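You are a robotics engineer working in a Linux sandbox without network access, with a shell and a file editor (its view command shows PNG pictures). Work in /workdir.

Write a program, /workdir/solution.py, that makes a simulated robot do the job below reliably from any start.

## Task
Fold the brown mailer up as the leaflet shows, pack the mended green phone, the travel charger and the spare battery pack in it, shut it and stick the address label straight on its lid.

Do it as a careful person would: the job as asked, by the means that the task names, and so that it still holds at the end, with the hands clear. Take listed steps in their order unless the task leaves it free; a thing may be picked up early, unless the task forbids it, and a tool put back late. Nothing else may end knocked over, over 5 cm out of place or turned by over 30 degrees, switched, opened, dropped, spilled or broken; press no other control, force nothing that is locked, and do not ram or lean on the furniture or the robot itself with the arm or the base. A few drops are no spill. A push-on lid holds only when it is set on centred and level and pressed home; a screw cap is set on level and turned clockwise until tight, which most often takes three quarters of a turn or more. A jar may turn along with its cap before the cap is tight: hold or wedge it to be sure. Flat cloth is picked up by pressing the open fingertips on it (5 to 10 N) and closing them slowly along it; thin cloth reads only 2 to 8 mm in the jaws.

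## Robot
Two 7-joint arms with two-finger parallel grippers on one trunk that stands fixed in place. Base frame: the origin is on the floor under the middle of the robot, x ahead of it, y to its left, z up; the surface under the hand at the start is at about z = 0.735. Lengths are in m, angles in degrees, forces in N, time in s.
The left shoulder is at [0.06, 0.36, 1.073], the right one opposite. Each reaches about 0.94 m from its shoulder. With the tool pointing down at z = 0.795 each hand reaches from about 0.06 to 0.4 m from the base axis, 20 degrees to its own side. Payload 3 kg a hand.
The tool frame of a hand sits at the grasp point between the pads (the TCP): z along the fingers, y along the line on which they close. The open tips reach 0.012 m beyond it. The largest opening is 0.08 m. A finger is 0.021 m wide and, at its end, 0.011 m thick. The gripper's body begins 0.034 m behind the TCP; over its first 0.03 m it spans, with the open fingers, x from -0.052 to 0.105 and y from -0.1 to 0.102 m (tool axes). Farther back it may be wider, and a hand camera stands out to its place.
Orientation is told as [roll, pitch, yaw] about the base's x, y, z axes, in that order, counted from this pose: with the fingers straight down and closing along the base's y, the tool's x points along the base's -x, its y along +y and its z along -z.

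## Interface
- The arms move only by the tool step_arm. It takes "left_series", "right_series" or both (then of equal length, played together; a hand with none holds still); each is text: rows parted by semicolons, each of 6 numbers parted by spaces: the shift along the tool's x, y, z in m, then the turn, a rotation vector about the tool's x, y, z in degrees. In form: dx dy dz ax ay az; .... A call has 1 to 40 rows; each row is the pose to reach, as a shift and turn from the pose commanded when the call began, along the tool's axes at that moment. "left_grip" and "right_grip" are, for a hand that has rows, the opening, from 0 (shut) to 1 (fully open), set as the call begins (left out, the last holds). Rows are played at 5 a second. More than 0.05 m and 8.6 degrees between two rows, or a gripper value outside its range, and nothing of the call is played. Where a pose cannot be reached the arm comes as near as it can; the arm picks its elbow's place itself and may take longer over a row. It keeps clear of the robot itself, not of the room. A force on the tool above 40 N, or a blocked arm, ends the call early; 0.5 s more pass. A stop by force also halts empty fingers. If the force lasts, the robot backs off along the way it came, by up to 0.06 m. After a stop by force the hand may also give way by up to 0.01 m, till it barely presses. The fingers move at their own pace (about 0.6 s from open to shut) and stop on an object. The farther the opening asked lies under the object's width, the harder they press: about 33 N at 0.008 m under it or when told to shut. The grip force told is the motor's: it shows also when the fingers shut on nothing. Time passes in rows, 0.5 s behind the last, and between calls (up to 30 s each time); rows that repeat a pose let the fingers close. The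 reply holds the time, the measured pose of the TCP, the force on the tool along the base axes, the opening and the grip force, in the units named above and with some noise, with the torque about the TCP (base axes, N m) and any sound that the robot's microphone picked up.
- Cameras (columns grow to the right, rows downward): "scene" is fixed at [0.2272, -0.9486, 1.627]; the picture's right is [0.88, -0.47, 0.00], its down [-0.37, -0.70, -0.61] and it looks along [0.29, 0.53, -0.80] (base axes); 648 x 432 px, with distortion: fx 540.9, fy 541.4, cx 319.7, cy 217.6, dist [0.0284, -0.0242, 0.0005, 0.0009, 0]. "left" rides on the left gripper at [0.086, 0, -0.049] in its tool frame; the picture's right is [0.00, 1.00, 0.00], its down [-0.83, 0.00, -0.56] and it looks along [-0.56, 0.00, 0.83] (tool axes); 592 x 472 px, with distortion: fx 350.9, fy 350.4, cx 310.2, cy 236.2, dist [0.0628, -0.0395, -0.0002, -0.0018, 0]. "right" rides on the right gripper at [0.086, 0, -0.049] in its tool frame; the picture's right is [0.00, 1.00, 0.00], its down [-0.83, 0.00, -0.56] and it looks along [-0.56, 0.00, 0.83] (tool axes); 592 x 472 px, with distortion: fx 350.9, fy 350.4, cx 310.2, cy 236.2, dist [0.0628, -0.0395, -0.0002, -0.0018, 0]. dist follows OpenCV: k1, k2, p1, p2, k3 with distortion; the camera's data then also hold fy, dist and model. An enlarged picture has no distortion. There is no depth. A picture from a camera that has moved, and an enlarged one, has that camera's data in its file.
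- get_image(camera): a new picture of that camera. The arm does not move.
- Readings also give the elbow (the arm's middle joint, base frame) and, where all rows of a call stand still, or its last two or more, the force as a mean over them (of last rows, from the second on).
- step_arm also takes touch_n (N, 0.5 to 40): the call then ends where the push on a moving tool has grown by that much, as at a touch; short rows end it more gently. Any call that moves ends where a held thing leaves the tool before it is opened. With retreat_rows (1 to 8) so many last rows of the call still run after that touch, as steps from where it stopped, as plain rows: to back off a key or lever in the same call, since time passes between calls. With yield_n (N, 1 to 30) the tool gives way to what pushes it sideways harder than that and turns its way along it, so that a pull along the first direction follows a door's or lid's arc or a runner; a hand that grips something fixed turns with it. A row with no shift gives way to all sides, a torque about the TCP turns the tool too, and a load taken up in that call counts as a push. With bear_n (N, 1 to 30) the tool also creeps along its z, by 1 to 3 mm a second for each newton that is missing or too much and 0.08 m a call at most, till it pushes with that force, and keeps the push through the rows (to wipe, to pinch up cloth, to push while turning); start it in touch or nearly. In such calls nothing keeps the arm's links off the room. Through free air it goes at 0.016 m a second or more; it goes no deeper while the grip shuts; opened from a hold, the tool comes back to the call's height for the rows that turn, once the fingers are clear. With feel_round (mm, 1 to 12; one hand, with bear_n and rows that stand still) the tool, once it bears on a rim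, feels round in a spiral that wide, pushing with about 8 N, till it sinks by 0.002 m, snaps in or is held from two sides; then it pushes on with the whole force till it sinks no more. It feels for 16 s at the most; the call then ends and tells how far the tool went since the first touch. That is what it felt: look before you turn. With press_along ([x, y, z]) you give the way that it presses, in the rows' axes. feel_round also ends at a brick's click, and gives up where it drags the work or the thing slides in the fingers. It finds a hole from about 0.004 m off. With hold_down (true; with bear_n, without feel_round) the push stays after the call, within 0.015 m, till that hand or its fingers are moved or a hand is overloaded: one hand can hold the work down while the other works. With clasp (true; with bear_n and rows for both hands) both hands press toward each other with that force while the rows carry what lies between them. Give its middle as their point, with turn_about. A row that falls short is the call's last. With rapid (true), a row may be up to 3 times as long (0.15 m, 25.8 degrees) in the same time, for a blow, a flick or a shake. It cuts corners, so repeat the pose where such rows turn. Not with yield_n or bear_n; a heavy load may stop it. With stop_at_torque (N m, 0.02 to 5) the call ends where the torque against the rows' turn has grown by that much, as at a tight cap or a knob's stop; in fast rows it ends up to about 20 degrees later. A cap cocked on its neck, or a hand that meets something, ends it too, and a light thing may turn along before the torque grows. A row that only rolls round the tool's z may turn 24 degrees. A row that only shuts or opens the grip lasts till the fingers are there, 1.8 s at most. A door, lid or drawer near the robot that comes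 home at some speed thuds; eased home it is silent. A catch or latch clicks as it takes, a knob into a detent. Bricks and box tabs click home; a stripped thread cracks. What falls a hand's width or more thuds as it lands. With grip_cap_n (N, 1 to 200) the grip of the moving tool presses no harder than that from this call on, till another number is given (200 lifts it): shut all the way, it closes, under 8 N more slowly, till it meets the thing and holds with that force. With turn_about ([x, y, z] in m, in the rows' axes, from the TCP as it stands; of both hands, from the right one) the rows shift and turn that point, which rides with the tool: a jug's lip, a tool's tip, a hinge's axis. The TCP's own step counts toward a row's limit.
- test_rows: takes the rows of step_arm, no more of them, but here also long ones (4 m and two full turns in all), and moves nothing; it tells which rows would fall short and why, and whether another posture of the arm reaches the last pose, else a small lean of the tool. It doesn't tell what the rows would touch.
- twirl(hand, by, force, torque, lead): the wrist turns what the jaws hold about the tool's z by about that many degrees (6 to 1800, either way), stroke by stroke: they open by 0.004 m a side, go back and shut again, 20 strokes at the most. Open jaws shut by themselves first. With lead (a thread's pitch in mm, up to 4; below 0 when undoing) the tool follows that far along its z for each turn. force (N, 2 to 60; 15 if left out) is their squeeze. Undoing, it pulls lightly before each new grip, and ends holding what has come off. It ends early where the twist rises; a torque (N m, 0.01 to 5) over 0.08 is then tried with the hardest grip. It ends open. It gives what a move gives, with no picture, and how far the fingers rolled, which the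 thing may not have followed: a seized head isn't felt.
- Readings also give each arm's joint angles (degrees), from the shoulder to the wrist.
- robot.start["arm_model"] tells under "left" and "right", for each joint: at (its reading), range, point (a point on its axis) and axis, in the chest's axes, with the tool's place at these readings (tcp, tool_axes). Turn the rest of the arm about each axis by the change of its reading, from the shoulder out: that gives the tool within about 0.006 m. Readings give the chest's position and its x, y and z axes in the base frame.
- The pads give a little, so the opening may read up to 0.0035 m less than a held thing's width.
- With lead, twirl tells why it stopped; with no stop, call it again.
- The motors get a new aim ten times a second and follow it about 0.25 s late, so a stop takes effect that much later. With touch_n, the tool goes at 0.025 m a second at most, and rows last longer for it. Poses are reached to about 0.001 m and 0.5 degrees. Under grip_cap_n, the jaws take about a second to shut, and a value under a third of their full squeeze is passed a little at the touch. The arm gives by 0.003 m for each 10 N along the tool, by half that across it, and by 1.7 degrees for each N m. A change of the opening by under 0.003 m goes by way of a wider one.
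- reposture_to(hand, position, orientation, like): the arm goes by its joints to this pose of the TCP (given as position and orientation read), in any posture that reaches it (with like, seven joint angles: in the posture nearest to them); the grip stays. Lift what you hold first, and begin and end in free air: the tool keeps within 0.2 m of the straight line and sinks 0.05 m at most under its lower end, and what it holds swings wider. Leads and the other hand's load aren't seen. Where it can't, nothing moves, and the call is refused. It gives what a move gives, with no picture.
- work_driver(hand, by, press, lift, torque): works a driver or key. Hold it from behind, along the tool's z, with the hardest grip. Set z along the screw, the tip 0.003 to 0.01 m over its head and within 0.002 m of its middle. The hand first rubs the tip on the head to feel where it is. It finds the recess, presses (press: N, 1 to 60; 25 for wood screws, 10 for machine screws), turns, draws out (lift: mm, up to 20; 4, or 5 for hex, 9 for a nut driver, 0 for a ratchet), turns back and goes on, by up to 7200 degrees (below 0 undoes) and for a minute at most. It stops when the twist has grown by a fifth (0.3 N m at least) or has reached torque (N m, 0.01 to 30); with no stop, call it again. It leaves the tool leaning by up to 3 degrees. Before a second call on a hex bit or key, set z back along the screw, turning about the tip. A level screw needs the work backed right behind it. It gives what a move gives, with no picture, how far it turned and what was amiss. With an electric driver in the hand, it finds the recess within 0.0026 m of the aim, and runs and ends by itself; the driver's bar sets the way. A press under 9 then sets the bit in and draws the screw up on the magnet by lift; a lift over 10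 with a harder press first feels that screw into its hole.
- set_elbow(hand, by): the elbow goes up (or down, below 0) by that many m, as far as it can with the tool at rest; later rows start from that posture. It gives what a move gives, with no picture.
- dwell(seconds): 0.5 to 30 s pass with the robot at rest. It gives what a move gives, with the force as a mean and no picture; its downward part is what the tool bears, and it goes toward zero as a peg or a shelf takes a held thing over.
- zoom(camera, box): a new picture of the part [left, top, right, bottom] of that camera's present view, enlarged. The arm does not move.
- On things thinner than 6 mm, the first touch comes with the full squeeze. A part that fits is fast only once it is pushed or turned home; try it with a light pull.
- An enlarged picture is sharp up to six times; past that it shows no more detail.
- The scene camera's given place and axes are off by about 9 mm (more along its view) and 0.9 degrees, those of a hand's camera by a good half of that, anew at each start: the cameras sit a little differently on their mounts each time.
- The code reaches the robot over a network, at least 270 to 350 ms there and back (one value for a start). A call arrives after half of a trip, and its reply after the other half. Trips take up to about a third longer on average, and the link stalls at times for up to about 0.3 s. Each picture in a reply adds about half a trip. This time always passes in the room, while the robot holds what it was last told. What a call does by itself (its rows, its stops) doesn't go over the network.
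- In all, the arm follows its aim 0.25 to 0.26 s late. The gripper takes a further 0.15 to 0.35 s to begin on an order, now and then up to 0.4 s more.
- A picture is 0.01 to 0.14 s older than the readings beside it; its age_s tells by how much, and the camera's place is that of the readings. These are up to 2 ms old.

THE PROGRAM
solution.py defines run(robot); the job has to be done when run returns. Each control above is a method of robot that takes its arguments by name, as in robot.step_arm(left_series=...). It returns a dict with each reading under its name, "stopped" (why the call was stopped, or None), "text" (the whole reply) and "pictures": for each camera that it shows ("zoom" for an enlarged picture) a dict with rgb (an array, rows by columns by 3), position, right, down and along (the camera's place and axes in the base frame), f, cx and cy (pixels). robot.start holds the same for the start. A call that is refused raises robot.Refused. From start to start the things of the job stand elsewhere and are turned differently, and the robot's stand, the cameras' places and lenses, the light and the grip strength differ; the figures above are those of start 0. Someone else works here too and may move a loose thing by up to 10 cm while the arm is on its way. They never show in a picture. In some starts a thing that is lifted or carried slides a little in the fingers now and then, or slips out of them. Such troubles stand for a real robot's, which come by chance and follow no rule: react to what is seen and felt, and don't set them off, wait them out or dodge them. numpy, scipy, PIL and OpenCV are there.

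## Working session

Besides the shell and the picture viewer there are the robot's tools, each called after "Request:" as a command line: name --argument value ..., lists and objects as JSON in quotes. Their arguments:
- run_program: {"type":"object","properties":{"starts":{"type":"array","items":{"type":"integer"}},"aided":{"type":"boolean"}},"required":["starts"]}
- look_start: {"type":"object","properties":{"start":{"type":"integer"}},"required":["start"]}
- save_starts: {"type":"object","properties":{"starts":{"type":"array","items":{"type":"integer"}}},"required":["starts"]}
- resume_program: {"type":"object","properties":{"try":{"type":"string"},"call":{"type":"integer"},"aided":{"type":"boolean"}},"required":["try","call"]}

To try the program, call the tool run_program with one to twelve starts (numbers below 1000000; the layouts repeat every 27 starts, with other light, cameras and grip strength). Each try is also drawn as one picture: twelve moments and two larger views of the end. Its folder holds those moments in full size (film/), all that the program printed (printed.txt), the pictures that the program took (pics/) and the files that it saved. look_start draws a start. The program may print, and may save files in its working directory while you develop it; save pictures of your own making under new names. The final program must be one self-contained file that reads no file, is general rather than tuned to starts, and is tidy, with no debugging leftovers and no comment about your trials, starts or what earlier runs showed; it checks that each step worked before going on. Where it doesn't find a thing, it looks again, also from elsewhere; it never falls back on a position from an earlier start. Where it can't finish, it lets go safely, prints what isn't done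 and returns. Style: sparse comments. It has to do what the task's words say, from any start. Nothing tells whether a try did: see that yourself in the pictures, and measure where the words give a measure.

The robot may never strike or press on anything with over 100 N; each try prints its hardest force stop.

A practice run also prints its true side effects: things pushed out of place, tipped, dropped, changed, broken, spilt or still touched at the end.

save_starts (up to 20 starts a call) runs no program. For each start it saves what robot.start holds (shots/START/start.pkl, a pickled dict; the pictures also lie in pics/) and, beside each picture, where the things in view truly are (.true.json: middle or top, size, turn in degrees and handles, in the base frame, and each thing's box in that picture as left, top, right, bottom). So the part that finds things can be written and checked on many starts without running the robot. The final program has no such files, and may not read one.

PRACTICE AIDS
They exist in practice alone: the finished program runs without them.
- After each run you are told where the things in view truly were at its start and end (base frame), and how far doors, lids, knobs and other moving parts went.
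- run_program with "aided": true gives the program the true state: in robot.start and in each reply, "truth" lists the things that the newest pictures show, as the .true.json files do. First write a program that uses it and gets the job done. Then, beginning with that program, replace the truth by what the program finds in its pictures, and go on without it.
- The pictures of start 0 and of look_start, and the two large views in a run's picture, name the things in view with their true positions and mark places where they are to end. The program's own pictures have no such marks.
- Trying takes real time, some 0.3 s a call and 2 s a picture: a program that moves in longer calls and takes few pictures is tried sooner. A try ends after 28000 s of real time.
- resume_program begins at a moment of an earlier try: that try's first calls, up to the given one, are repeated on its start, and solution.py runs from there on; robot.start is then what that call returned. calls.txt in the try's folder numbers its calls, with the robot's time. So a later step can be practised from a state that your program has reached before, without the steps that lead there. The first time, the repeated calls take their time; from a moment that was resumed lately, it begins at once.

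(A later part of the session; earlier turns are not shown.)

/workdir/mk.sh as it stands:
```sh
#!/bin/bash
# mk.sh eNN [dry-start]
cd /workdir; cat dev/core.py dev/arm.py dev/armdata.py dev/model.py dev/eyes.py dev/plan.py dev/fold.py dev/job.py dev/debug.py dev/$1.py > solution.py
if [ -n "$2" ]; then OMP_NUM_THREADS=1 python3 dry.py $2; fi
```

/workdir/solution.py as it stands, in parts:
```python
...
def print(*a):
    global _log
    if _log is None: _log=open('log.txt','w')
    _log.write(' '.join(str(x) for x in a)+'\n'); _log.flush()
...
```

```bash
cd /workdir && ./mk.sh e26 && python3 -c "import ast;ast.parse(open('solution.py').read());print('ok')"
```

```text
ok
```

Request:
run_program --starts '[0,1,2,3,4,5,7,8,10,11,16,19]' --aided true

```text
start 0: the program ran to its end; ended at 1667 s after 785 calls; force stops 0; side effects: none; picture: runs/098_start0/film.png
truly, at the start (base frame, m): brown mailer middle [0.656, -0.478, 0.739], turned 29.0 degrees; mended green phone middle [0.542, -0.722, 0.743], turned -79.0 degrees; brown mailer inside top [0.654, -0.475, 0.74], turned 29.0 degrees; travel charger middle [0.598, -0.63, 0.75], turned -175.0 degrees; spare battery pack middle [0.654, -0.727, 0.743], turned 80.0 degrees; address label middle [0.533, -0.034, 0.81], turned -89.0 degrees; label feeder middle [0.576, -0.034, 0.772], turned -89.0 degrees; coin motor middle [0.167, -0.73, 0.745], turned -180.0 degrees; earpiece middle [0.167, -0.79, 0.745], turned -180.0 degrees; front camera middle [0.117, -0.79, 0.745], turned -180.0 degrees; charging board middle [0.117, -0.73, 0.745], turned -180.0 degrees; thumb nut middle [0.49, 0.105, 0.744], turned 90.0 degrees; main board middle [0.107, -0.668, 0.745], turned 180.0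 degrees; thumb nut middle [0.565, 0.105, 0.744], turned 90.0 degrees; orange battery middle [0.092, -0.875, 0.746], turned -180.0 degrees; brown mailer tuck flap middle [0.539, -0.27, 0.739], turned to 0.0 degrees (shut 90.0, open 0.0)
truly, at the end (base frame, m): brown mailer middle [0.515, -0.275, 0.738], turned -86.0 degrees; brown mailer inside top [0.519, -0.275, 0.74], turned -86.0 degrees; address label middle [0.517, -0.275, 0.799], turned -86.0 degrees; brown mailer lid middle [0.517, -0.275, 0.797], turned to 93.5 degrees (shut 90.0, open 0.0); brown mailer left wall top middle [0.509, -0.185, 0.8], turned to 80.3 degrees (shut 90.0, open 0.0); brown mailer right wall top middle [0.521, -0.365, 0.8], turned to 84.5 degrees (shut 90.0, open 0.0); brown mailer back wall middle [0.567, -0.271, 0.769], turned to 89.1 degrees (shut 90.0, open 0.0); brown mailer left lid wing middle [0.513, -0.198, 0.776], turned to 103.1 degrees (shut 90.0, open 0.0); brown mailer right lid wing middle [0.524, -0.357, 0.775], turned to 89.0 degrees (shut 90.0, open 0.0); brown mailer left inner wall middle [0.509, -0.189, 0.771], turned to 98.9 degrees (shut 90.0, open 0.0); brown mailer tuck flap middle [0.467, -0.278, 0.768], turned to 85.6 degrees (shut 90.0, open 0.0); brown mailer left back ear middle [0.538, -0.183, 0.768], turned to 89.4 degrees (shut 90.0, open 0.0); brown mailer right inner wall middle [0.521, -0.361, 0.77], turned to 94.8 degrees (shut 90.0, open 0.0); brown mailer right back ear middle [0.55, -0.363, 0.768], turned to 89.4 degrees (shut 90.0, open 0.0); brown mailer front wall middle [0.46, -0.279, 0.768], turned to 83.2 degrees (shut 90.0, open 0.0); brown mailer left outer wall middle [0.509, -0.182, 0.769], turned to 89.6 degrees (shut 90.0, open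 0.0)
truly, parts that move: brown mailer tuck flap turns from 90 (shut) to 0 (open) degrees: 0 at the start, -1 to 111.8 on the way, 85.6 at the end; brown mailer left lid wing turns from 90 (shut) to 0 (open) degrees: 0 at the start, -0.1 to 172 on the way, 103.1 at the end; brown mailer left back ear turns from 90 (shut) to 0 (open) degrees: 0 at the start, -33.8 to 152.4 on the way, 89.4 at the end; brown mailer back wall turns from 90 (shut) to 0 (open) degrees: 0 at the start, -0.1 to 150.3 on the way, 89.1 at the end; brown mailer lid turns from 90 (shut) to 0 (open) degrees: 0 at the start, -71 to 93.5 on the way, 93.5 at the end; brown mailer left outer wall turns from 90 (shut) to 0 (open) degrees: 0 at the start, -0.2 to 90.5 on the way, 89.6 at the end; brown mailer left wall top turns from 90 (shut) to 0 (open) degrees: 0 at the start, -0.2 to 81.7 on the way, 80.3 at the end; brown mailer left inner wall turns from 90 (shut) to 0 (open) degrees: 0 at the start, 0 to 123 on the way, 98.9 at the end

start 1: the program ran to its end; ended at 1561 s after 703 calls; force stops 0; side effects: none; picture: runs/098_start1/film.png
truly, at the start (base frame, m): brown mailer middle [0.5, -0.385, 0.738], turned 130.0 degrees; mended green phone middle [0.437, -0.705, 0.743], turned 26.0 degrees; brown mailer inside top [0.497, -0.387, 0.74], turned 130.0 degrees; travel charger middle [0.576, -0.642, 0.745], turned -149.0 degrees; spare battery pack middle [0.824, -0.61, 0.743], turned 66.0 degrees; address label middle [0.523, 0.015, 0.81], turned -90.0 degrees; label feeder middle [0.566, 0.015, 0.772], turned -90.0 degrees; brown mailer right front ear middle [0.488, -0.247, 0.738], turned to -0.0 degrees (shut 90.0, open 0.0); brown mailer lid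 middle [0.376, -0.49, 0.738], turned to -0.0 degrees (shut 90.0, open 0.0); brown mailer right inner wall middle [0.376, -0.239, 0.738], turned to -0.0 degrees (shut 90.0, open 0.0); brown mailer back wall middle [0.437, -0.438, 0.738], turned to -0.0 degrees (shut 90.0, open 0.0); brown mailer right lid wing middle [0.308, -0.411, 0.738], turned to -0.0 degrees (shut 90.0, open 0.0); brown mailer right wall top middle [0.397, -0.264, 0.738], turned to -0.0 degrees (shut 90.0, open 0.0); brown mailer right back ear middle [0.365, -0.351, 0.738], turned to 0.0 degrees (shut 90.0, open 0.0); brown mailer tuck flap middle [0.318, -0.54, 0.738], turned to -0.0 degrees (shut 90.0, open 0.0); brown mailer right outer wall middle [0.419, -0.29, 0.738], turned to -0.0 degrees (shut 90.0, open 0.0)
truly, at the end (base frame, m): brown mailer middle [0.494, -0.275, 0.738], turned -86.0 degrees; brown mailer inside top [0.497, -0.274, 0.74], turned -86.0 degrees; address label middle [0.497, -0.276, 0.799], turned -85.0 degrees; brown mailer lid middle [0.499, -0.274, 0.797], turned to 96.2 degrees (shut 90.0, open 0.0); brown mailer right wall top middle [0.501, -0.365, 0.8], turned to 89.2 degrees (shut 90.0, open 0.0); brown mailer left wall top middle [0.486, -0.185, 0.8], turned to 90.0 degrees (shut 90.0, open 0.0); brown mailer back wall middle [0.547, -0.271, 0.769], turned to 86.4 degrees (shut 90.0, open 0.0); brown mailer left lid wing middle [0.494, -0.197, 0.775], turned to 103.0 degrees (shut 90.0, open 0.0); brown mailer right lid wing middle [0.506, -0.356, 0.775], turned to 89.1 degrees (shut 90.0, open 0.0); brown mailer right back ear middle [0.531, -0.362, 0.769], turned to 89.4 degrees (shut 90.0, open 0.0); brown mailer tuck flap middle [0.447, -0.278, 0.768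], turned to 82.6 degrees (shut 90.0, open 0.0); brown mailer right inner wall middle [0.5, -0.361, 0.77], turned to 90.1 degrees (shut 90.0, open 0.0); brown mailer left back ear middle [0.517, -0.182, 0.769], turned to 89.4 degrees (shut 90.0, open 0.0); brown mailer left inner wall middle [0.487, -0.189, 0.77], turned to 89.4 degrees (shut 90.0, open 0.0); brown mailer front wall middle [0.439, -0.279, 0.769], turned to 83.8 degrees (shut 90.0, open 0.0); brown mailer right outer wall middle [0.501, -0.368, 0.769], turned to 89.5 degrees (shut 90.0, open 0.0)
truly, parts that move: brown mailer right front ear turns from 90 (shut) to 0 (open) degrees: -0 at the start, -28.2 to 170.1 on the way, 89.4 at the end; brown mailer lid turns from 90 (shut) to 0 (open) degrees: -0 at the start, -73.8 to 96.2 on the way, 96.2 at the end; brown mailer right inner wall turns from 90 (shut) to 0 (open) degrees: -0 at the start, -0.1 to 110.2 on the way, 90.1 at the end; brown mailer back wall turns from 90 (shut) to 0 (open) degrees: -0 at the start, -0.1 to 149 on the way, 86.4 at the end; brown mailer right lid wing turns from 90 (shut) to 0 (open) degrees: -0 at the start, -13.3 to 167.5 on the way, 89.1 at the end; brown mailer right wall top turns from 90 (shut) to 0 (open) degrees: -0 at the start, -1.2 to 93 on the way, 89.2 at the end; brown mailer right back ear turns from 90 (shut) to 0 (open) degrees: 0 at the start, -29.4 to 156.2 on the way, 89.4 at the end; brown mailer tuck flap turns from 90 (shut) to 0 (open) degrees: -0 at the start, -1 to 109.6 on the way, 82.6 at the end

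start 2: the program ran to its end; ended at 1639 s after 755 calls; force stops 0; side effects: none; picture: runs/098_start2/film.png
truly, at the start (base frame, m): brown mailer middle [0.556, -0.543, 0.739], turned -31.0 degrees; mended green phone middle [0.422, -0.592, 0.747], turned -109.0 degrees; brown mailer inside top [0.558, -0.539, 0.74], turned -31.0 degrees; travel charger middle [0.43, -0.713, 0.745], turned 131.0 degrees; spare battery pack middle [0.787, -0.601, 0.746], turned -107.0 degrees; address label middle [0.523, 0.015, 0.81], turned -90.0 degrees; label feeder middle [0.566, 0.015, 0.772], turned -90.0 degrees; brown mailer left inner wall middle [0.392, -0.445, 0.739], turned to -0.0 degrees (shut 90.0, open 0.0); brown mailer left wall top middle [0.42, -0.462, 0.739], turned to -0.0 degrees (shut 90.0, open 0.0); brown mailer left front ear middle [0.418, -0.554, 0.739], turned to 0.6 degrees (shut 90.0, open 0.0); brown mailer left outer wall middle [0.449, -0.479, 0.739], turned to -0.1 degrees (shut 90.0, open 0.0); thumb nut middle [0.515, 0.155, 0.744], turned 90.0 degrees; brown mailer left lid wing middle [0.55, -0.35, 0.739], turned to -0.0 degrees (shut 90.0, open 0.0); brown mailer left back ear middle [0.501, -0.416, 0.739], turned to -0.0 degrees (shut 90.0, open 0.0); brown mailer tuck flap middle [0.678, -0.337, 0.739], turned to -0.0 degrees (shut 90.0, open 0.0); pressure plate middle [0.655, 0.17, 0.749], turned -90.0 degrees
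truly, at the end (base frame, m): brown mailer middle [0.52, -0.275, 0.738], turned -88.0 degrees; brown mailer inside top [0.524, -0.275, 0.74], turned -88.0 degrees; address label middle [0.523, -0.275, 0.799], turned -88.0 degrees; brown mailer lid middle [0.523, -0.275, 0.797], turned to 93.3 degrees (shut 90.0, open 0.0); brown mailer left wall top middle [0.517, -0.185, 0.799], turned to 92.0 degrees (shut 90.0, open 0.0); brown mailer right wall top middle [0.524, -0.365, 0.8], turned to 89.0 degrees (shut 90.0, open 0.0); brown mailer back wall middle [0.572, -0.273, 0.769], turned to 89.3 degrees (shut 90.0, open 0.0); brown mailer left lid wing middle [0.521, -0.198, 0.775], turned to 102.9 degrees (shut 90.0, open 0.0); brown mailer right lid wing middle [0.527, -0.357, 0.775], turned to 89.2 degrees (shut 90.0, open 0.0); brown mailer tuck flap middle [0.473, -0.277, 0.768], turned to 85.9 degrees (shut 90.0, open 0.0); brown mailer left back ear middle [0.546, -0.184, 0.768], turned to 89.4 degrees (shut 90.0, open 0.0); brown mailer left inner wall middle [0.517, -0.189, 0.77], turned to 87.3 degrees (shut 90.0, open 0.0); brown mailer right inner wall middle [0.524, -0.362, 0.77], turned to 90.3 degrees (shut 90.0, open 0.0); brown mailer front wall middle [0.466, -0.277, 0.769], turned to 85.0 degrees (shut 90.0, open 0.0); brown mailer right back ear middle [0.554, -0.364, 0.768], turned to 89.4 degrees (shut 90.0, open 0.0); brown mailer left outer wall middle [0.517, -0.182, 0.769], turned to 89.5 degrees (shut 90.0, open 0.0)
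truly, parts that move: brown mailer left inner wall turns from 90 (shut) to 0 (open) degrees: -0 at the start, -0.3 to 109.9 on the way, 87.3 at the end; brown mailer left wall top turns from 90 (shut) to 0 (open) degrees: -0 at the start, -0.1 to 98.2 on the way, 92 at the end; brown mailer left front ear turns from 90 (shut) to 0 (open) degrees: 0.6 at the start, -9.6 to 155.1 on the way, 89.4 at the end; brown mailer left outer wall turns from 90 (shut) to 0 (open) degrees: -0.1 at the start, -0.1 to 90.5 on the way, 89.5 at the end; brown mailer left lid wing turns from 90 (shut) to 0 (open) degrees: -0 at the start, -0 to 172 on the way, 102.9 at the end; brown mailer left back ear turns from 90 (shut) to 0 (open) degrees: -0 at the start, -36.8 to 152.6 on the way, 89.4 at the end; brown mailer tuck flap turns from 90 (shut) to 0 (open) degrees: -0 at the start, -0.9 to 115.4 on the way, 85.9 at the end; brown mailer back wall turns from 90 (shut) to 0 (open) degrees: -0.3 at the start, -0.4 to 151.2 on the way, 89.3 at the end

start 3: the program ran to its end; ended at 1601 s after 727 calls; force stops 1, the hardest at 42 N; side effects: none; picture: runs/098_start3/film.png
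truly, at the start (base frame, m): brown mailer middle [0.608, -0.251, 0.738], turned 135.0 degrees; mended green phone middle [0.678, -0.736, 0.743], turned 92.0 degrees; brown mailer inside top [0.605, -0.254, 0.74], turned 135.0 degrees; travel charger middle [0.537, -0.718, 0.745], turned -96.0 degrees; spare battery pack middle [0.502, -0.609, 0.743], turned -108.0 degrees; address label middle [0.58, 0.013, 0.81], turned -89.0 degrees; label feeder middle [0.623, 0.014, 0.772], turned -89.0 degrees; brown mailer tuck flap middle [0.438, -0.419, 0.738], turned to -0.0 degrees (shut 90.0, open 0.0); brown mailer right front ear middle [0.586, -0.114, 0.738], turned to -0.0 degrees (shut 90.0, open 0.0); brown mailer lid middle [0.493, -0.365, 0.738], turned to -0.0 degrees (shut 90.0, open 0.0); brown mailer left lid wing middle [0.566, -0.439, 0.738], turned to 0.0 degrees (shut 90.0, open 0.0); pressure plate middle [0.705, 0.17, 0.749], turned -90.0 degrees; thumb nut middle [0.565, 0.155, 0.744], turned 90.0 degrees; brown mailer front wall middle [0.666, -0.193, 0.738], turned to 0.0 degrees (shut 90.0, open 0.0); brown mailer right outer wall middle [0.52, -0.163, 0.738], turned to -0.0 degrees (shut 90.0, open 0.0); brown mailer right lid wing middle [0.419, -0.291, 0.738], turned to 0.0 degrees (shut 90.0, open 0.0)
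truly, at the end (base frame, m): brown mailer middle [0.511, -0.275, 0.738], turned -86.0 degrees; brown mailer inside top [0.515, -0.275, 0.74], turned -86.0 degrees; address label middle [0.513, -0.277, 0.799], turned -86.0 degrees; brown mailer lid middle [0.514, -0.275, 0.797], turned to 93.4 degrees (shut 90.0, open 0.0); brown mailer right wall top middle [0.517, -0.365, 0.8], turned to 89.0 degrees (shut 90.0, open 0.0); brown mailer left wall top middle [0.505, -0.185, 0.8], turned to 89.7 degrees (shut 90.0, open 0.0); brown mailer back wall middle [0.563, -0.272, 0.769], turned to 89.2 degrees (shut 90.0, open 0.0); brown mailer left lid wing middle [0.51, -0.198, 0.776], turned to 102.9 degrees (shut 90.0, open 0.0); brown mailer right lid wing middle [0.52, -0.357, 0.775], turned to 90.0 degrees (shut 90.0, open 0.0); brown mailer tuck flap middle [0.463, -0.279, 0.768], turned to 85.8 degrees (shut 90.0, open 0.0); brown mailer right inner wall middle [0.517, -0.362, 0.77], turned to 90.3 degrees (shut 90.0, open 0.0); brown mailer right back ear middle [0.546, -0.363, 0.768], turned to 89.4 degrees (shut 90.0, open 0.0); brown mailer left inner wall middle [0.506, -0.189, 0.77], turned to 89.6 degrees (shut 90.0, open 0.0); brown mailer left back ear middle [0.535, -0.184, 0.768], turned to 89.4 degrees (shut 90.0, open 0.0); brown mailer front wall middle [0.457, -0.279, 0.769], turned to 84.0 degrees (shut 90.0, open 0.0); brown mailer right outer wall middle [0.517, -0.369, 0.769], turned to 89.5 degrees (shut 90.0, open 0.0)
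truly, parts that move: brown mailer tuck flap turns from 90 (shut) to 0 (open) degrees: -0 at the start, -0 to 110.1 on the way, 85.8 at the end; brown mailer right front ear turns from 90 (shut) to 0 (open) degrees: -0 at the start, -25.8 to 160.9 on the way, 89.4 at the end; brown mailer lid turns from 90 (shut) to 0 (open) degrees: -0 at the start, -73.9 to 93.4 on the way, 93.4 at the end; brown mailer left lid wing turns from 90 (shut) to 0 (open) degrees: 0 at the start, 0 to 172 on the way, 102.9 at the end; brown mailer front wall turns from 90 (shut) to 0 (open) degrees: 0 at the start, -0.1 to 148 on the way, 84 at the end; brown mailer right outer wall turns from 90 (shut) to 0 (open) degrees: -0 at the start, -2 to 91 on the way, 89.5 at the end; brown mailer right lid wing turns from 90 (shut) to 0 (open) degrees: 0 at the start, -12.6 to 172 on the way, 90 at the end; brown mailer back wall turns from 90 (shut) to 0 (open) degrees: -0 at the start, -0.1 to 149.6 on the way, 89.2 at the end

start 4: the program ran to its end; ended at 671 s after 290 calls; force stops 0; side effects: none; picture: runs/098_start4/film.png
truly, at the start (base frame, m): brown mailer middle [0.565, -0.37, 0.738], turned 103.0 degrees; mended green phone middle [0.402, -0.824, 0.743], turned -69.0 degrees; brown mailer inside top [0.562, -0.371, 0.74], turned 103.0 degrees; travel charger middle [0.458, -0.729, 0.745], turned -8.0 degrees; spare battery pack middle [0.55, -0.777, 0.743], turned 136.0 degrees; address label middle [0.473, -0.085, 0.81], turned -90.0 degrees; label feeder middle [0.516, -0.085, 0.772], turned -90.0 degrees; thumb nut middle [0.465, 0.055, 0.744], turned 90.0 degrees; brown mailer right inner wall middle [0.523, -0.184, 0.738], turned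 to -0.0 degrees (shut 90.0, open 0.0); brown mailer left lid wing middle [0.43, -0.508, 0.738], turned to 0.0 degrees (shut 90.0, open 0.0); thumb nut middle [0.39, 0.055, 0.744], turned 90.0 degrees; brown mailer left back ear middle [0.512, -0.498, 0.738], turned to 0.0 degrees (shut 90.0, open 0.0); brown mailer right wall top middle [0.53, -0.217, 0.738], turned to -0.0 degrees (shut 90.0, open 0.0); pressure plate middle [0.605, 0.07, 0.749], turned -90.0 degrees; brown mailer lid middle [0.407, -0.407, 0.738], turned to -0.0 degrees (shut 90.0, open 0.0); thumb nut middle [0.465, 0.125, 0.744], turned 90.0 degrees
truly, at the end (base frame, m): brown mailer middle [0.492, -0.274, 0.738], turned 172.0 degrees; mended green phone middle [0.402, -0.824, 0.743], turned -69.0 degrees; brown mailer inside top [0.492, -0.278, 0.74], turned 172.0 degrees; travel charger middle [0.621, -0.792, 0.745], turned -9.0 degrees; spare battery pack middle [0.539, -0.9, 0.743], turned 134.0 degrees; address label middle [0.473, -0.085, 0.81], turned -90.0 degrees; brown mailer tuck flap middle [0.486, -0.321, 0.924], turned to 25.3 degrees (shut 90.0, open 0.0); brown mailer lid middle [0.485, -0.33, 0.849], turned to 1.5 degrees (shut 90.0, open 0.0); brown mailer right lid wing middle [0.381, -0.317, 0.849], turned to -3.4 degrees (shut 90.0, open 0.0); brown mailer left lid wing middle [0.588, -0.344, 0.849], turned to 0.4 degrees (shut 90.0, open 0.0); brown mailer front wall middle [0.5, -0.22, 0.769], turned to 84.4 degrees (shut 90.0, open 0.0); brown mailer back wall middle [0.485, -0.327, 0.769], turned to 86.8 degrees (shut 90.0, open 0.0); screen press base middle [0.427, 0.25, 0.774], turned -90.0 degrees; brown mailer right front ear middle [0.39, -0.201, 0.767], turned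 to -10.4 degrees (shut 90.0, open 0.0); brown mailer right back ear middle [0.373, -0.316, 0.767], turned to -11.8 degrees (shut 90.0, open 0.0); brown mailer left front ear middle [0.612, -0.232, 0.767], turned to -10.4 degrees (shut 90.0, open 0.0)
truly, parts that move: brown mailer right inner wall turns from 90 (shut) to 0 (open) degrees: -0 at the start, -0.1 to -0 on the way, -0.1 at the end; brown mailer left lid wing turns from 90 (shut) to 0 (open) degrees: 0 at the start, 0 to 0.4 on the way, 0.4 at the end; brown mailer left back ear turns from 90 (shut) to 0 (open) degrees: 0 at the start, -30.1 to 0.3 on the way, -11.8 at the end; brown mailer right wall top turns from 90 (shut) to 0 (open) degrees: -0 at the start, -0 to 0.5 on the way, 0.1 at the end; brown mailer lid turns from 90 (shut) to 0 (open) degrees: -0 at the start, -6.1 to 12.8 on the way, 1.5 at the end; brown mailer back wall turns from 90 (shut) to 0 (open) degrees: -0 at the start, -0.1 to 149.4 on the way, 86.8 at the end; brown mailer left outer wall turns from 90 (shut) to 0 (open) degrees: -0 at the start, -0 to 0.5 on the way, 0.5 at the end; brown mailer tuck flap turns from 90 (shut) to 0 (open) degrees: -0 at the start, -0 to 55 on the way, 25.3 at the end

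start 5: the program ran to its end; ended at 2127 s after 1014 calls; force stops 1, the hardest at 40 N; side effects: none; picture: runs/098_start5/film.png
truly, at the start (base frame, m): brown mailer middle [0.591, -0.381, 0.738], turned 88.0 degrees; mended green phone middle [0.423, -0.707, 0.743], turned -87.0 degrees; brown mailer inside top [0.587, -0.381, 0.74], turned 88.0 degrees; travel charger middle [0.546, -0.668, 0.745], turned -78.0 degrees; spare battery pack middle [0.637, -0.667, 0.743], turned -69.0 degrees; address label middle [0.462, -0.038, 0.81], turned -89.0 degrees; label feeder middle [0.505, -0.037, 0.772], turned -89.0 degrees; brown mailer left back ear middle [0.507, -0.491, 0.738], turned to 0.0 degrees (shut 90.0, open 0.0); brown mailer left lid wing middle [0.426, -0.481, 0.738], turned to 0.0 degrees (shut 90.0, open 0.0); thumb nut middle [0.465, 0.105, 0.744], turned 90.0 degrees; brown mailer left outer wall middle [0.588, -0.505, 0.738], turned to -0.0 degrees (shut 90.0, open 0.0); brown mailer left wall top middle [0.587, -0.539, 0.738], turned to -0.0 degrees (shut 90.0, open 0.0); brown mailer left inner wall middle [0.586, -0.572, 0.738], turned to -0.0 degrees (shut 90.0, open 0.0); brown mailer back wall middle [0.509, -0.379, 0.738], turned to -0.0 degrees (shut 90.0, open 0.0); brown mailer lid middle [0.429, -0.377, 0.738], turned to -0.0 degrees (shut 90.0, open 0.0); thumb nut middle [0.39, 0.105, 0.744], turned 90.0 degrees
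truly, at the end (base frame, m): brown mailer middle [0.526, -0.284, 0.738], turned -86.0 degrees; brown mailer inside top [0.53, -0.284, 0.74], turned -86.0 degrees; address label middle [0.527, -0.285, 0.799], turned -86.0 degrees; brown mailer lid middle [0.529, -0.284, 0.797], turned to 93.5 degrees (shut 90.0, open 0.0); brown mailer right wall top middle [0.532, -0.374, 0.8], turned to 89.2 degrees (shut 90.0, open 0.0); brown mailer left wall top middle [0.521, -0.194, 0.799], turned to 93.4 degrees (shut 90.0, open 0.0); brown mailer back wall middle [0.578, -0.281, 0.769], turned to 89.2 degrees (shut 90.0, open 0.0); brown mailer left lid wing middle [0.525, -0.207, 0.776], turned to 103.0 degrees (shut 90.0, open 0.0); brown mailer right lid wing middle [0.535, -0.366, 0.775], turned to 89.9 degrees (shut 90.0, open 0.0); brown mailer right back ear middle [0.561, -0.372, 0.768], turned to 89.4 degrees (shut 90.0, open 0.0); brown mailer right inner wall middle [0.532, -0.371, 0.77], turned to 90.1 degrees (shut 90.0, open 0.0); brown mailer tuck flap middle [0.479, -0.287, 0.768], turned to 85.8 degrees (shut 90.0, open 0.0); brown mailer left back ear middle [0.55, -0.193, 0.768], turned to 89.4 degrees (shut 90.0, open 0.0); brown mailer front wall middle [0.473, -0.288, 0.769], turned to 85.4 degrees (shut 90.0, open 0.0); brown mailer left inner wall middle [0.521, -0.198, 0.769], turned to 85.9 degrees (shut 90.0, open 0.0); brown mailer right outer wall middle [0.532, -0.378, 0.769], turned to 89.5 degrees (shut 90.0, open 0.0)
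truly, parts that move: brown mailer left back ear turns from 90 (shut) to 0 (open) degrees: 0 at the start, -34.9 to 148.4 on the way, 89.4 at the end; brown mailer left lid wing turns from 90 (shut) to 0 (open) degrees: 0 at the start, 0 to 172 on the way, 103 at the end; brown mailer left outer wall turns from 90 (shut) to 0 (open) degrees: -0 at the start, -0 to 90.5 on the way, 89.6 at the end; brown mailer left wall top turns from 90 (shut) to 0 (open) degrees: -0 at the start, -0.3 to 96.8 on the way, 93.4 at the end; brown mailer left inner wall turns from 90 (shut) to 0 (open) degrees: -0 at the start, -0.6 to 109.4 on the way, 85.9 at the end; brown mailer back wall turns from 90 (shut) to 0 (open) degrees: -0 at the start, -0.1 to 150.6 on the way, 89.2 at the end; brown mailer lid turns from 90 (shut) to 0 (open) degrees: -0 at the start, -75.2 to 93.5 on the way, 93.5 at the end; brown mailer tuck flap turns from 90 (shut) to 0 (open) degrees: -0 at the start, -0 to 115.4 on the way, 85.8 at the end

start 7: the program ran to its end; ended at 1066 s after 441 calls; force stops 4, the hardest at 45 N; side effects: none; picture: runs/098_start7/film.png
truly, at the start (base frame, m): brown mailer middle [0.547, -0.282, 0.738], turned 132.0 degrees; mended green phone middle [0.558, -0.632, 0.743], turned 1.0 degrees; brown mailer inside top [0.544, -0.285, 0.74], turned 132.0 degrees; travel charger middle [0.399, -0.657, 0.745], turned 134.0 degrees; spare battery pack middle [0.644, -0.739, 0.743], turned 92.0 degrees; address label middle [0.466, 0.021, 0.81], turned -95.0 degrees; brown mailer right front ear middle [0.533, -0.145, 0.738], turned to -0.0 degrees (shut 90.0, open 0.0); label feeder middle [0.509, 0.017, 0.772], turned -95.0 degrees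; brown mailer front wall middle [0.608, -0.228, 0.738], turned to 0.0 degrees (shut 90.0, open 0.0); brown mailer left lid wing middle [0.495, -0.468, 0.738], turned to 0.0 degrees (shut 90.0, open 0.0); brown mailer right outer wall middle [0.465, -0.189, 0.738], turned to -0.0 degrees (shut 90.0, open 0.0); brown mailer tuck flap middle [0.368, -0.441, 0.738], turned to -0.0 degrees (shut 90.0, open 0.0); brown mailer right wall top middle [0.442, -0.164, 0.738], turned to -0.0 degrees (shut 90.0, open 0.0); brown mailer lid middle [0.425, -0.39, 0.738], turned to -0.0 degrees (shut 90.0, open 0.0); brown mailer right inner wall middle [0.421, -0.139, 0.738], turned to -0.0 degrees (shut 90.0, open 0.0); brown mailer left back ear middle [0.561, -0.42, 0.738], turned to 0.0 degrees (shut 90.0, open 0.0)
truly, at the end (base frame, m): brown mailer middle [0.514, -0.268, 0.79], turned -70.0 degrees; mended green phone middle [0.395, -0.76, 0.743], turned 2.0 degrees; brown mailer inside top [0.515, -0.268, 0.786], turned -70.0 degrees; travel charger middle [0.508, -0.805, 0.745], turned 135.0 degrees; spare battery pack middle [0.644, -0.739, 0.743], turned 92.0 degrees; address label middle [0.466, 0.021, 0.81], turned -95.0 degrees; brown mailer front wall middle [0.54, -0.259, 0.846], turned to 83.4 degrees (shut 90.0, open 0.0); brown mailer right front ear middle [0.576, -0.351, 0.825], turned to 66.7 degrees (shut 90.0, open 0.0); brown mailer left front ear middle [0.512, -0.173, 0.823], turned to 89.4 degrees (shut 90.0, open 0.0); brown mailer left inner wall middle [0.514, -0.176, 0.791], turned to 89.6 degrees (shut 90.0, open 0.0); brown mailer left outer wall middle [0.511, -0.17, 0.791], turned to 89.5 degrees (shut 90.0, open 0.0); brown mailer right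 outer wall middle [0.565, -0.38, 0.79], turned to 19.7 degrees (shut 90.0, open 0.0); brown mailer left wall top middle [0.54, -0.163, 0.792], turned to 89.7 degrees (shut 90.0, open 0.0); thumb nut middle [0.465, 0.225, 0.744], turned 90.0 degrees; thumb nut middle [0.39, 0.225, 0.744], turned 90.0 degrees; brown mailer right wall top middle [0.587, -0.404, 0.791], turned to 36.5 degrees (shut 90.0, open 0.0)
truly, parts that move: brown mailer right front ear turns from 90 (shut) to 0 (open) degrees: -0 at the start, -28.1 to 130.3 on the way, 66.7 at the end; brown mailer front wall turns from 90 (shut) to 0 (open) degrees: 0 at the start, -0.1 to 149 on the way, 83.4 at the end; brown mailer left lid wing turns from 90 (shut) to 0 (open) degrees: 0 at the start, -2 to 1.4 on the way, 1.2 at the end; brown mailer right outer wall turns from 90 (shut) to 0 (open) degrees: -0 at the start, -0.8 to 25.5 on the way, 19.7 at the end; brown mailer tuck flap turns from 90 (shut) to 0 (open) degrees: -0 at the start, -0 to 54.2 on the way, 25.3 at the end; brown mailer right wall top turns from 90 (shut) to 0 (open) degrees: -0 at the start, -1.2 to 72.6 on the way, 36.5 at the end; brown mailer lid turns from 90 (shut) to 0 (open) degrees: -0 at the start, -5.3 to 12.2 on the way, 0.2 at the end; brown mailer right inner wall turns from 90 (shut) to 0 (open) degrees: -0 at the start, -0 to 20.4 on the way, 7 at the end

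start 8: the program ran to its end; ended at 1581 s after 702 calls; force stops 0; side effects: none; picture: runs/098_start8/film.png
truly, at the start (base frame, m): brown mailer middle [0.47, -0.364, 0.738], turned -102.0 degrees; mended green phone middle [0.41, -0.639, 0.743], turned 100.0 degrees; brown mailer inside top [0.474, -0.364, 0.74], turned -102.0 degrees; travel charger middle [0.517, -0.763, 0.745], turned -76.0 degrees; spare battery pack middle [0.721, -0.733, 0.743], turned 151.0 degrees; address label middle [0.539, -0.03, 0.81], turned -92.0 degrees; label feeder middle [0.582, -0.031, 0.772], turned -92.0 degrees; pressure plate middle [0.655, 0.12, 0.749], turned -90.0 degrees; brown mailer right wall top middle [0.437, -0.518, 0.738], turned to -0.0 degrees (shut 90.0, open 0.0); brown mailer right outer wall middle [0.444, -0.485, 0.738], turned to -0.0 degrees (shut 90.0, open 0.0); brown mailer right inner wall middle [0.43, -0.55, 0.738], turned to -0.0 degrees (shut 90.0, open 0.0); brown mailer right back ear middle [0.526, -0.49, 0.738], turned to 0.0 degrees (shut 90.0, open 0.0); thumb nut middle [0.515, 0.105, 0.744], turned 90.0 degrees; brown mailer right front ear middle [0.368, -0.457, 0.738], turned to -0.0 degrees (shut 90.0, open 0.0); brown mailer right lid wing middle [0.607, -0.499, 0.738], turned to 0.0 degrees (shut 90.0, open 0.0); brown mailer left inner wall middle [0.51, -0.177, 0.738], turned to -0.0 degrees (shut 90.0, open 0.0)
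truly, at the end (base frame, m): brown mailer middle [0.523, -0.274, 0.738], turned -88.0 degrees; brown mailer inside top [0.527, -0.274, 0.74], turned -88.0 degrees; address label middle [0.526, -0.276, 0.799], turned -88.0 degrees; brown mailer lid middle [0.526, -0.274, 0.797], turned to 94.1 degrees (shut 90.0, open 0.0); brown mailer right wall top middle [0.526, -0.364, 0.8], turned to 89.8 degrees (shut 90.0, open 0.0); brown mailer left wall top middle [0.519, -0.184, 0.8], turned to 89.4 degrees (shut 90.0, open 0.0); brown mailer back wall middle [0.575, -0.272, 0.769], turned to 88.5 degrees (shut 90.0, open 0.0); brown mailer left lid wing middle [0.524, -0.197, 0.776], turned to 103.0 degrees (shut 90.0, open 0.0); brown mailer right lid wing middle [0.53, -0.356, 0.775], turned to 89.0 degrees (shut 90.0, open 0.0); brown mailer tuck flap middle [0.475, -0.276, 0.768], turned to 85.0 degrees (shut 90.0, open 0.0); brown mailer right back ear middle [0.556, -0.363, 0.768], turned to 89.4 degrees (shut 90.0, open 0.0); brown mailer right inner wall middle [0.526, -0.361, 0.77], turned to 89.5 degrees (shut 90.0, open 0.0); brown mailer front wall middle [0.469, -0.276, 0.769], turned to 86.2 degrees (shut 90.0, open 0.0); brown mailer left back ear middle [0.549, -0.183, 0.768], turned to 89.4 degrees (shut 90.0, open 0.0); brown mailer left inner wall middle [0.519, -0.188, 0.77], turned to 89.9 degrees (shut 90.0, open 0.0); brown mailer right outer wall middle [0.527, -0.368, 0.769], turned to 89.5 degrees (shut 90.0, open 0.0)
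truly, parts that move: brown mailer right wall top turns from 90 (shut) to 0 (open) degrees: -0 at the start, -1.2 to 94.2 on the way, 89.8 at the end; brown mailer right outer wall turns from 90 (shut) to 0 (open) degrees: -0 at the start, -2.2 to 90.4 on the way, 89.5 at the end; brown mailer right inner wall turns from 90 (shut) to 0 (open) degrees: -0 at the start, -0.1 to 109.7 on the way, 89.5 at the end; brown mailer right back ear turns from 90 (shut) to 0 (open) degrees: 0 at the start, -29.3 to 153.1 on the way, 89.4 at the end; brown mailer right front ear turns from 90 (shut) to 0 (open) degrees: -0 at the start, -28.1 to 168.6 on the way, 89.4 at the end; brown mailer right lid wing turns from 90 (shut) to 0 (open) degrees: 0 at the start, -19.7 to 159.1 on the way, 89 at the end; brown mailer left inner wall turns from 90 (shut) to 0 (open) degrees: -0 at the start, -0 to 111.4 on the way, 89.9 at the end; brown mailer front wall turns from 90 (shut) to 0 (open) degrees: 0 at the start, 0 to 149 on the way, 86.2 at the end

start 10: the program ran to its end; ended at 1563 s after 718 calls; force stops 1, the hardest at 40 N; side effects: none; picture: runs/098_start10/film.png
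truly, at the start (base frame, m): brown mailer middle [0.437, -0.342, 0.738], turned -99.0 degrees; mended green phone middle [0.349, -0.674, 0.743], turned -160.0 degrees; brown mailer inside top [0.441, -0.343, 0.74], turned -99.0 degrees; travel charger middle [0.482, -0.625, 0.745], turned 124.0 degrees; spare battery pack middle [0.575, -0.665, 0.743], turned -141.0 degrees; address label middle [0.458, 0.022, 0.81], turned -89.0 degrees; label feeder middle [0.501, 0.023, 0.772], turned -89.0 degrees; brown mailer right inner wall middle [0.406, -0.53, 0.738], turned to -0.0 degrees (shut 90.0, open 0.0); brown mailer right wall top middle [0.411, -0.498, 0.738], turned to -0.0 degrees (shut 90.0, open 0.0); brown mailer left inner wall middle [0.468, -0.154, 0.738], turned to -0.0 degrees (shut 90.0, open 0.0); brown mailer right front ear middle [0.339, -0.44, 0.738], turned to -0.0 degrees (shut 90.0, open 0.0); brown mailer right outer wall middle [0.417, -0.464, 0.738], turned to -0.0 degrees (shut 90.0, open 0.0); brown mailer left wall top middle [0.462, -0.186, 0.738], turned to -0.0 degrees (shut 90.0, open 0.0); brown mailer left outer wall middle [0.457, -0.22, 0.738], turned to -0.0 degrees (shut 90.0, open 0.0); brown mailer right back ear middle [0.498, -0.466, 0.738], turned to 0.0 degrees (shut 90.0, open 0.0); brown mailer left front ear middle [0.376, -0.218, 0.738], turned to -0.0 degrees (shut 90.0, open 0.0)
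truly, at the end (base frame, m): brown mailer middle [0.515, -0.275, 0.738], turned -82.0 degrees; brown mailer inside top [0.519, -0.275, 0.74], turned -82.0 degrees; address label middle [0.519, -0.274, 0.799], turned -82.0 degrees; brown mailer lid middle [0.518, -0.275, 0.797], turned to 94.2 degrees (shut 90.0, open 0.0); brown mailer left wall top middle [0.503, -0.186, 0.799], turned to 91.5 degrees (shut 90.0, open 0.0); brown mailer right wall top middle [0.527, -0.365, 0.8], turned to 90.4 degrees (shut 90.0, open 0.0); brown mailer back wall middle [0.567, -0.268, 0.769], turned to 88.5 degrees (shut 90.0, open 0.0); brown mailer left lid wing middle [0.509, -0.198, 0.775], turned to 103.0 degrees (shut 90.0, open 0.0); brown mailer right lid wing middle [0.53, -0.356, 0.775], turned to 89.0 degrees (shut 90.0, open 0.0); brown mailer tuck flap middle [0.468, -0.281, 0.768], turned to 85.0 degrees (shut 90.0, open 0.0); brown mailer left back ear middle [0.532, -0.182, 0.768], turned to 89.4 degrees (shut 90.0, open 0.0); brown mailer front wall middle [0.462, -0.282, 0.769], turned to 87.5 degrees (shut 90.0, open 0.0); brown mailer left inner wall middle [0.503, -0.19, 0.77], turned to 87.9 degrees (shut 90.0, open 0.0); brown mailer right back ear middle [0.556, -0.361, 0.768], turned to 89.4 degrees (shut 90.0, open 0.0); brown mailer right inner wall middle [0.526, -0.361, 0.77], turned to 88.9 degrees (shut 90.0, open 0.0); brown mailer left outer wall middle [0.502, -0.182, 0.769], turned to 89.5 degrees (shut 90.0, open 0.0)
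truly, parts that move: brown mailer right inner wall turns from 90 (shut) to 0 (open) degrees: -0 at the start, -0.1 to 105.9 on the way, 88.9 at the end; brown mailer right wall top turns from 90 (shut) to 0 (open) degrees: -0 at the start, -1.2 to 94.2 on the way, 90.4 at the end; brown mailer left inner wall turns from 90 (shut) to 0 (open) degrees: -0 at the start, -0.1 to 110.9 on the way, 87.9 at the end; brown mailer right front ear turns from 90 (shut) to 0 (open) degrees: -0 at the start, -26.7 to 169.1 on the way, 89.4 at the end; brown mailer right outer wall turns from 90 (shut) to 0 (open) degrees: -0 at the start, -1 to 91.3 on the way, 89.5 at the end; brown mailer left wall top turns from 90 (shut) to 0 (open) degrees: -0 at the start, -0.1 to 92.6 on the way, 91.5 at the end; brown mailer left outer wall turns from 90 (shut) to 0 (open) degrees: -0 at the start, -0 to 90.5 on the way, 89.5 at the end; brown mailer right back ear turns from 90 (shut) to 0 (open) degrees: 0 at the start, -30.8 to 156.3 on the way, 89.4 at the end

start 11: the program crashed; ended at 1299 s after 576 calls; force stops 0; side effects: pk box right dust is still touched; picture: runs/098_start11/film.png
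truly, at the start (base frame, m): brown mailer middle [0.661, -0.39, 0.738], turned 86.0 degrees; mended green phone middle [0.539, -0.695, 0.743], turned 30.0 degrees; brown mailer inside top [0.657, -0.389, 0.74], turned 86.0 degrees; travel charger middle [0.416, -0.724, 0.745], turned -125.0 degrees; spare battery pack middle [0.649, -0.767, 0.743], turned 9.0 degrees; address label middle [0.516, 0.013, 0.81], turned -87.0 degrees; label feeder middle [0.559, 0.015, 0.772], turned -87.0 degrees; brown mailer left lid wing middle [0.491, -0.482, 0.738], turned to 0.0 degrees (shut 90.0, open 0.0); brown mailer tuck flap middle [0.422, -0.373, 0.738], turned to -0.0 degrees (shut 90.0, open 0.0); thumb nut middle [0.515, 0.155, 0.744], turned 90.0 degrees; brown mailer lid middle [0.499, -0.378, 0.738], turned to -0.0 degrees (shut 90.0, open 0.0); thumb nut middle [0.44, 0.155, 0.744], turned 90.0 degrees; brown mailer left back ear middle [0.573, -0.496, 0.738], turned to 0.0 degrees (shut 90.0, open 0.0); pressure plate middle [0.655, 0.17, 0.749], turned -90.0 degrees; brown mailer back wall middle [0.579, -0.384, 0.738], turned to -0.0 degrees (shut 90.0, open 0.0); brown mailer right inner wall middle [0.674, -0.199, 0.738], turned to -0.0 degrees (shut 90.0, open 0.0)
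truly, at the end (base frame, m): brown mailer middle [0.52, -0.344, 0.74], turned -91.0 degrees; mended green phone middle [0.538, -0.344, 0.77], turned 175.0 degrees; brown mailer inside top [0.524, -0.344, 0.741], turned -91.0 degrees; travel charger middle [0.532, -0.317, 0.752], turned -92.0 degrees; spare battery pack middle [0.524, -0.368, 0.75], turned -94.0 degrees; address label middle [0.516, 0.013, 0.81], turned -87.0 degrees; brown mailer right lid wing middle [0.57, -0.451, 0.849], turned to -6.0 degrees (shut 90.0, open 0.0); brown mailer right wall top middle [0.518, -0.435, 0.8], turned to 88.8 degrees (shut 90.0, open 0.0); brown mailer right back ear middle [0.55, -0.435, 0.769], turned to 89.4 degrees (shut 90.0, open 0.0); brown mailer right outer wall middle [0.518, -0.438, 0.769], turned to 89.5 degrees (shut 90.0, open 0.0); brown mailer right inner wall middle [0.518, -0.431, 0.77], turned to 90.5 degrees (shut 90.0, open 0.0); brown mailer lid middle [0.57, -0.346, 0.85], turned to 12.7 degrees (shut 90.0, open 0.0); brown mailer right front ear middle [0.486, -0.434, 0.77], turned to 89.4 degrees (shut 90.0, open 0.0); brown mailer tuck flap middle [0.551, -0.347, 0.923], turned to 20.2 degrees (shut 90.0, open 0.0); brown mailer back wall middle [0.574, -0.345, 0.771], turned to 84.9 degrees (shut 90.0, open 0.0); brown mailer front wall middle [0.465, -0.343, 0.77], turned to 84.4 degrees (shut 90.0, open 0.0)
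truly, parts that move: brown mailer left lid wing turns from 90 (shut) to 0 (open) degrees: 0 at the start, 0 to 1.6 on the way, 1 at the end; brown mailer tuck flap turns from 90 (shut) to 0 (open) degrees: -0 at the start, -0 to 54.9 on the way, 20.2 at the end; brown mailer lid turns from 90 (shut) to 0 (open) degrees: -0 at the start, -72.3 to 12.7 on the way, 12.7 at the end; brown mailer left back ear turns from 90 (shut) to 0 (open) degrees: 0 at the start, -29.1 to 150.6 on the way, 89.4 at the end; brown mailer back wall turns from 90 (shut) to 0 (open) degrees: -0 at the start, -0.1 to 149.2 on the way, 84.9 at the end; brown mailer right inner wall turns from 90 (shut) to 0 (open) degrees: -0 at the start, -0.4 to 108.6 on the way, 90.5 at the end; brown mailer right lid wing turns from 90 (shut) to 0 (open) degrees: 0 at the start, -23.5 to 0.4 on the way, -6 at the end; brown mailer right back ear turns from 90 (shut) to 0 (open) degrees: 0 at the start, -29.1 to 156.2 on the way, 89.4 at the end
Traceback (most recent call last):
  File "solution.py", line 1185, in run
    def run(robot): drive(robot)
                    ~~~~~^^^^^^^
  File "solution.py", line 1180, in drive
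    try: s.achieve(*step)
         ~~~~~~~~~^^^^^^^
  File "solution.py", line 922, in achieve
    try: act()
         ~~~^^
  File "solution.py", line 1113, in close_lid
    s.bring('packing'); s.unsure=dict(L=(-60,105),LLW=(-20,120),RLW=(-20,120)); s.wings(); s.shut(); s.top=150; s.park_left()
                                                                                ~~~~~~~^^
  File "solution.py", line 735, in wings
    s.box['L']=T+90-s.box['BW']; s.keep({}); shot=s.snap(); s.tell('held %s'%s.measure([shot],{}),shot)
                                                            ~~~~~~^^^^^^^^^^^^^^^^^^^^^^^^^^^^^^^^^^^^^
  File "solution.py", line 1158, in tell
    print('>> SEE' +' WRONG'*bad,tag,'#%d'%s._shot.n,s.c[:2],'%.1f'%s.box['yaw'],'err',d,'%.1f'%e,' '.join('%s=%.0f/%.0f'%(k,s.box.get(k,0),A[k]) for k in sorted(A) if k in wrong or k in(LOOKS[-1]['unknown'] or()) or k in('FW','BW','L') and k in s.box))
                    ~~~~~~~~^~~~
TypeError: can't multiply sequence by non-int of type 'numpy.bool'

start 16: the program ran to its end; ended at 1606 s after 724 calls; force stops 0; side effects: none; picture: runs/098_start16/film.png
truly, at the start (base frame, m): brown mailer middle [0.55, -0.443, 0.738], turned -97.0 degrees; mended green phone middle [0.591, -0.783, 0.743], turned 87.0 degrees; brown mailer inside top [0.554, -0.443, 0.74], turned -97.0 degrees; travel charger middle [0.477, -0.784, 0.745], turned -68.0 degrees; spare battery pack middle [0.609, -0.705, 0.743], turned -65.0 degrees; address label middle [0.585, -0.028, 0.81], turned -93.0 degrees; label feeder middle [0.628, -0.03, 0.772], turned -93.0 degrees; thumb nut middle [0.49, 0.105, 0.744], turned 90.0 degrees; coin motor middle [0.167, -0.73, 0.745], turned -180.0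 degrees; earpiece middle [0.167, -0.79, 0.745], turned -180.0 degrees; thumb nut middle [0.565, 0.105, 0.744], turned 90.0 degrees; front camera middle [0.117, -0.79, 0.745], turned -180.0 degrees; charging board middle [0.117, -0.73, 0.745], turned -180.0 degrees; brown mailer left inner wall middle [0.574, -0.254, 0.738], turned to -0.0 degrees (shut 90.0, open 0.0); main board middle [0.107, -0.668, 0.745], turned 180.0 degrees; brown mailer left wall top middle [0.57, -0.286, 0.738], turned to -0.0 degrees (shut 90.0, open 0.0)
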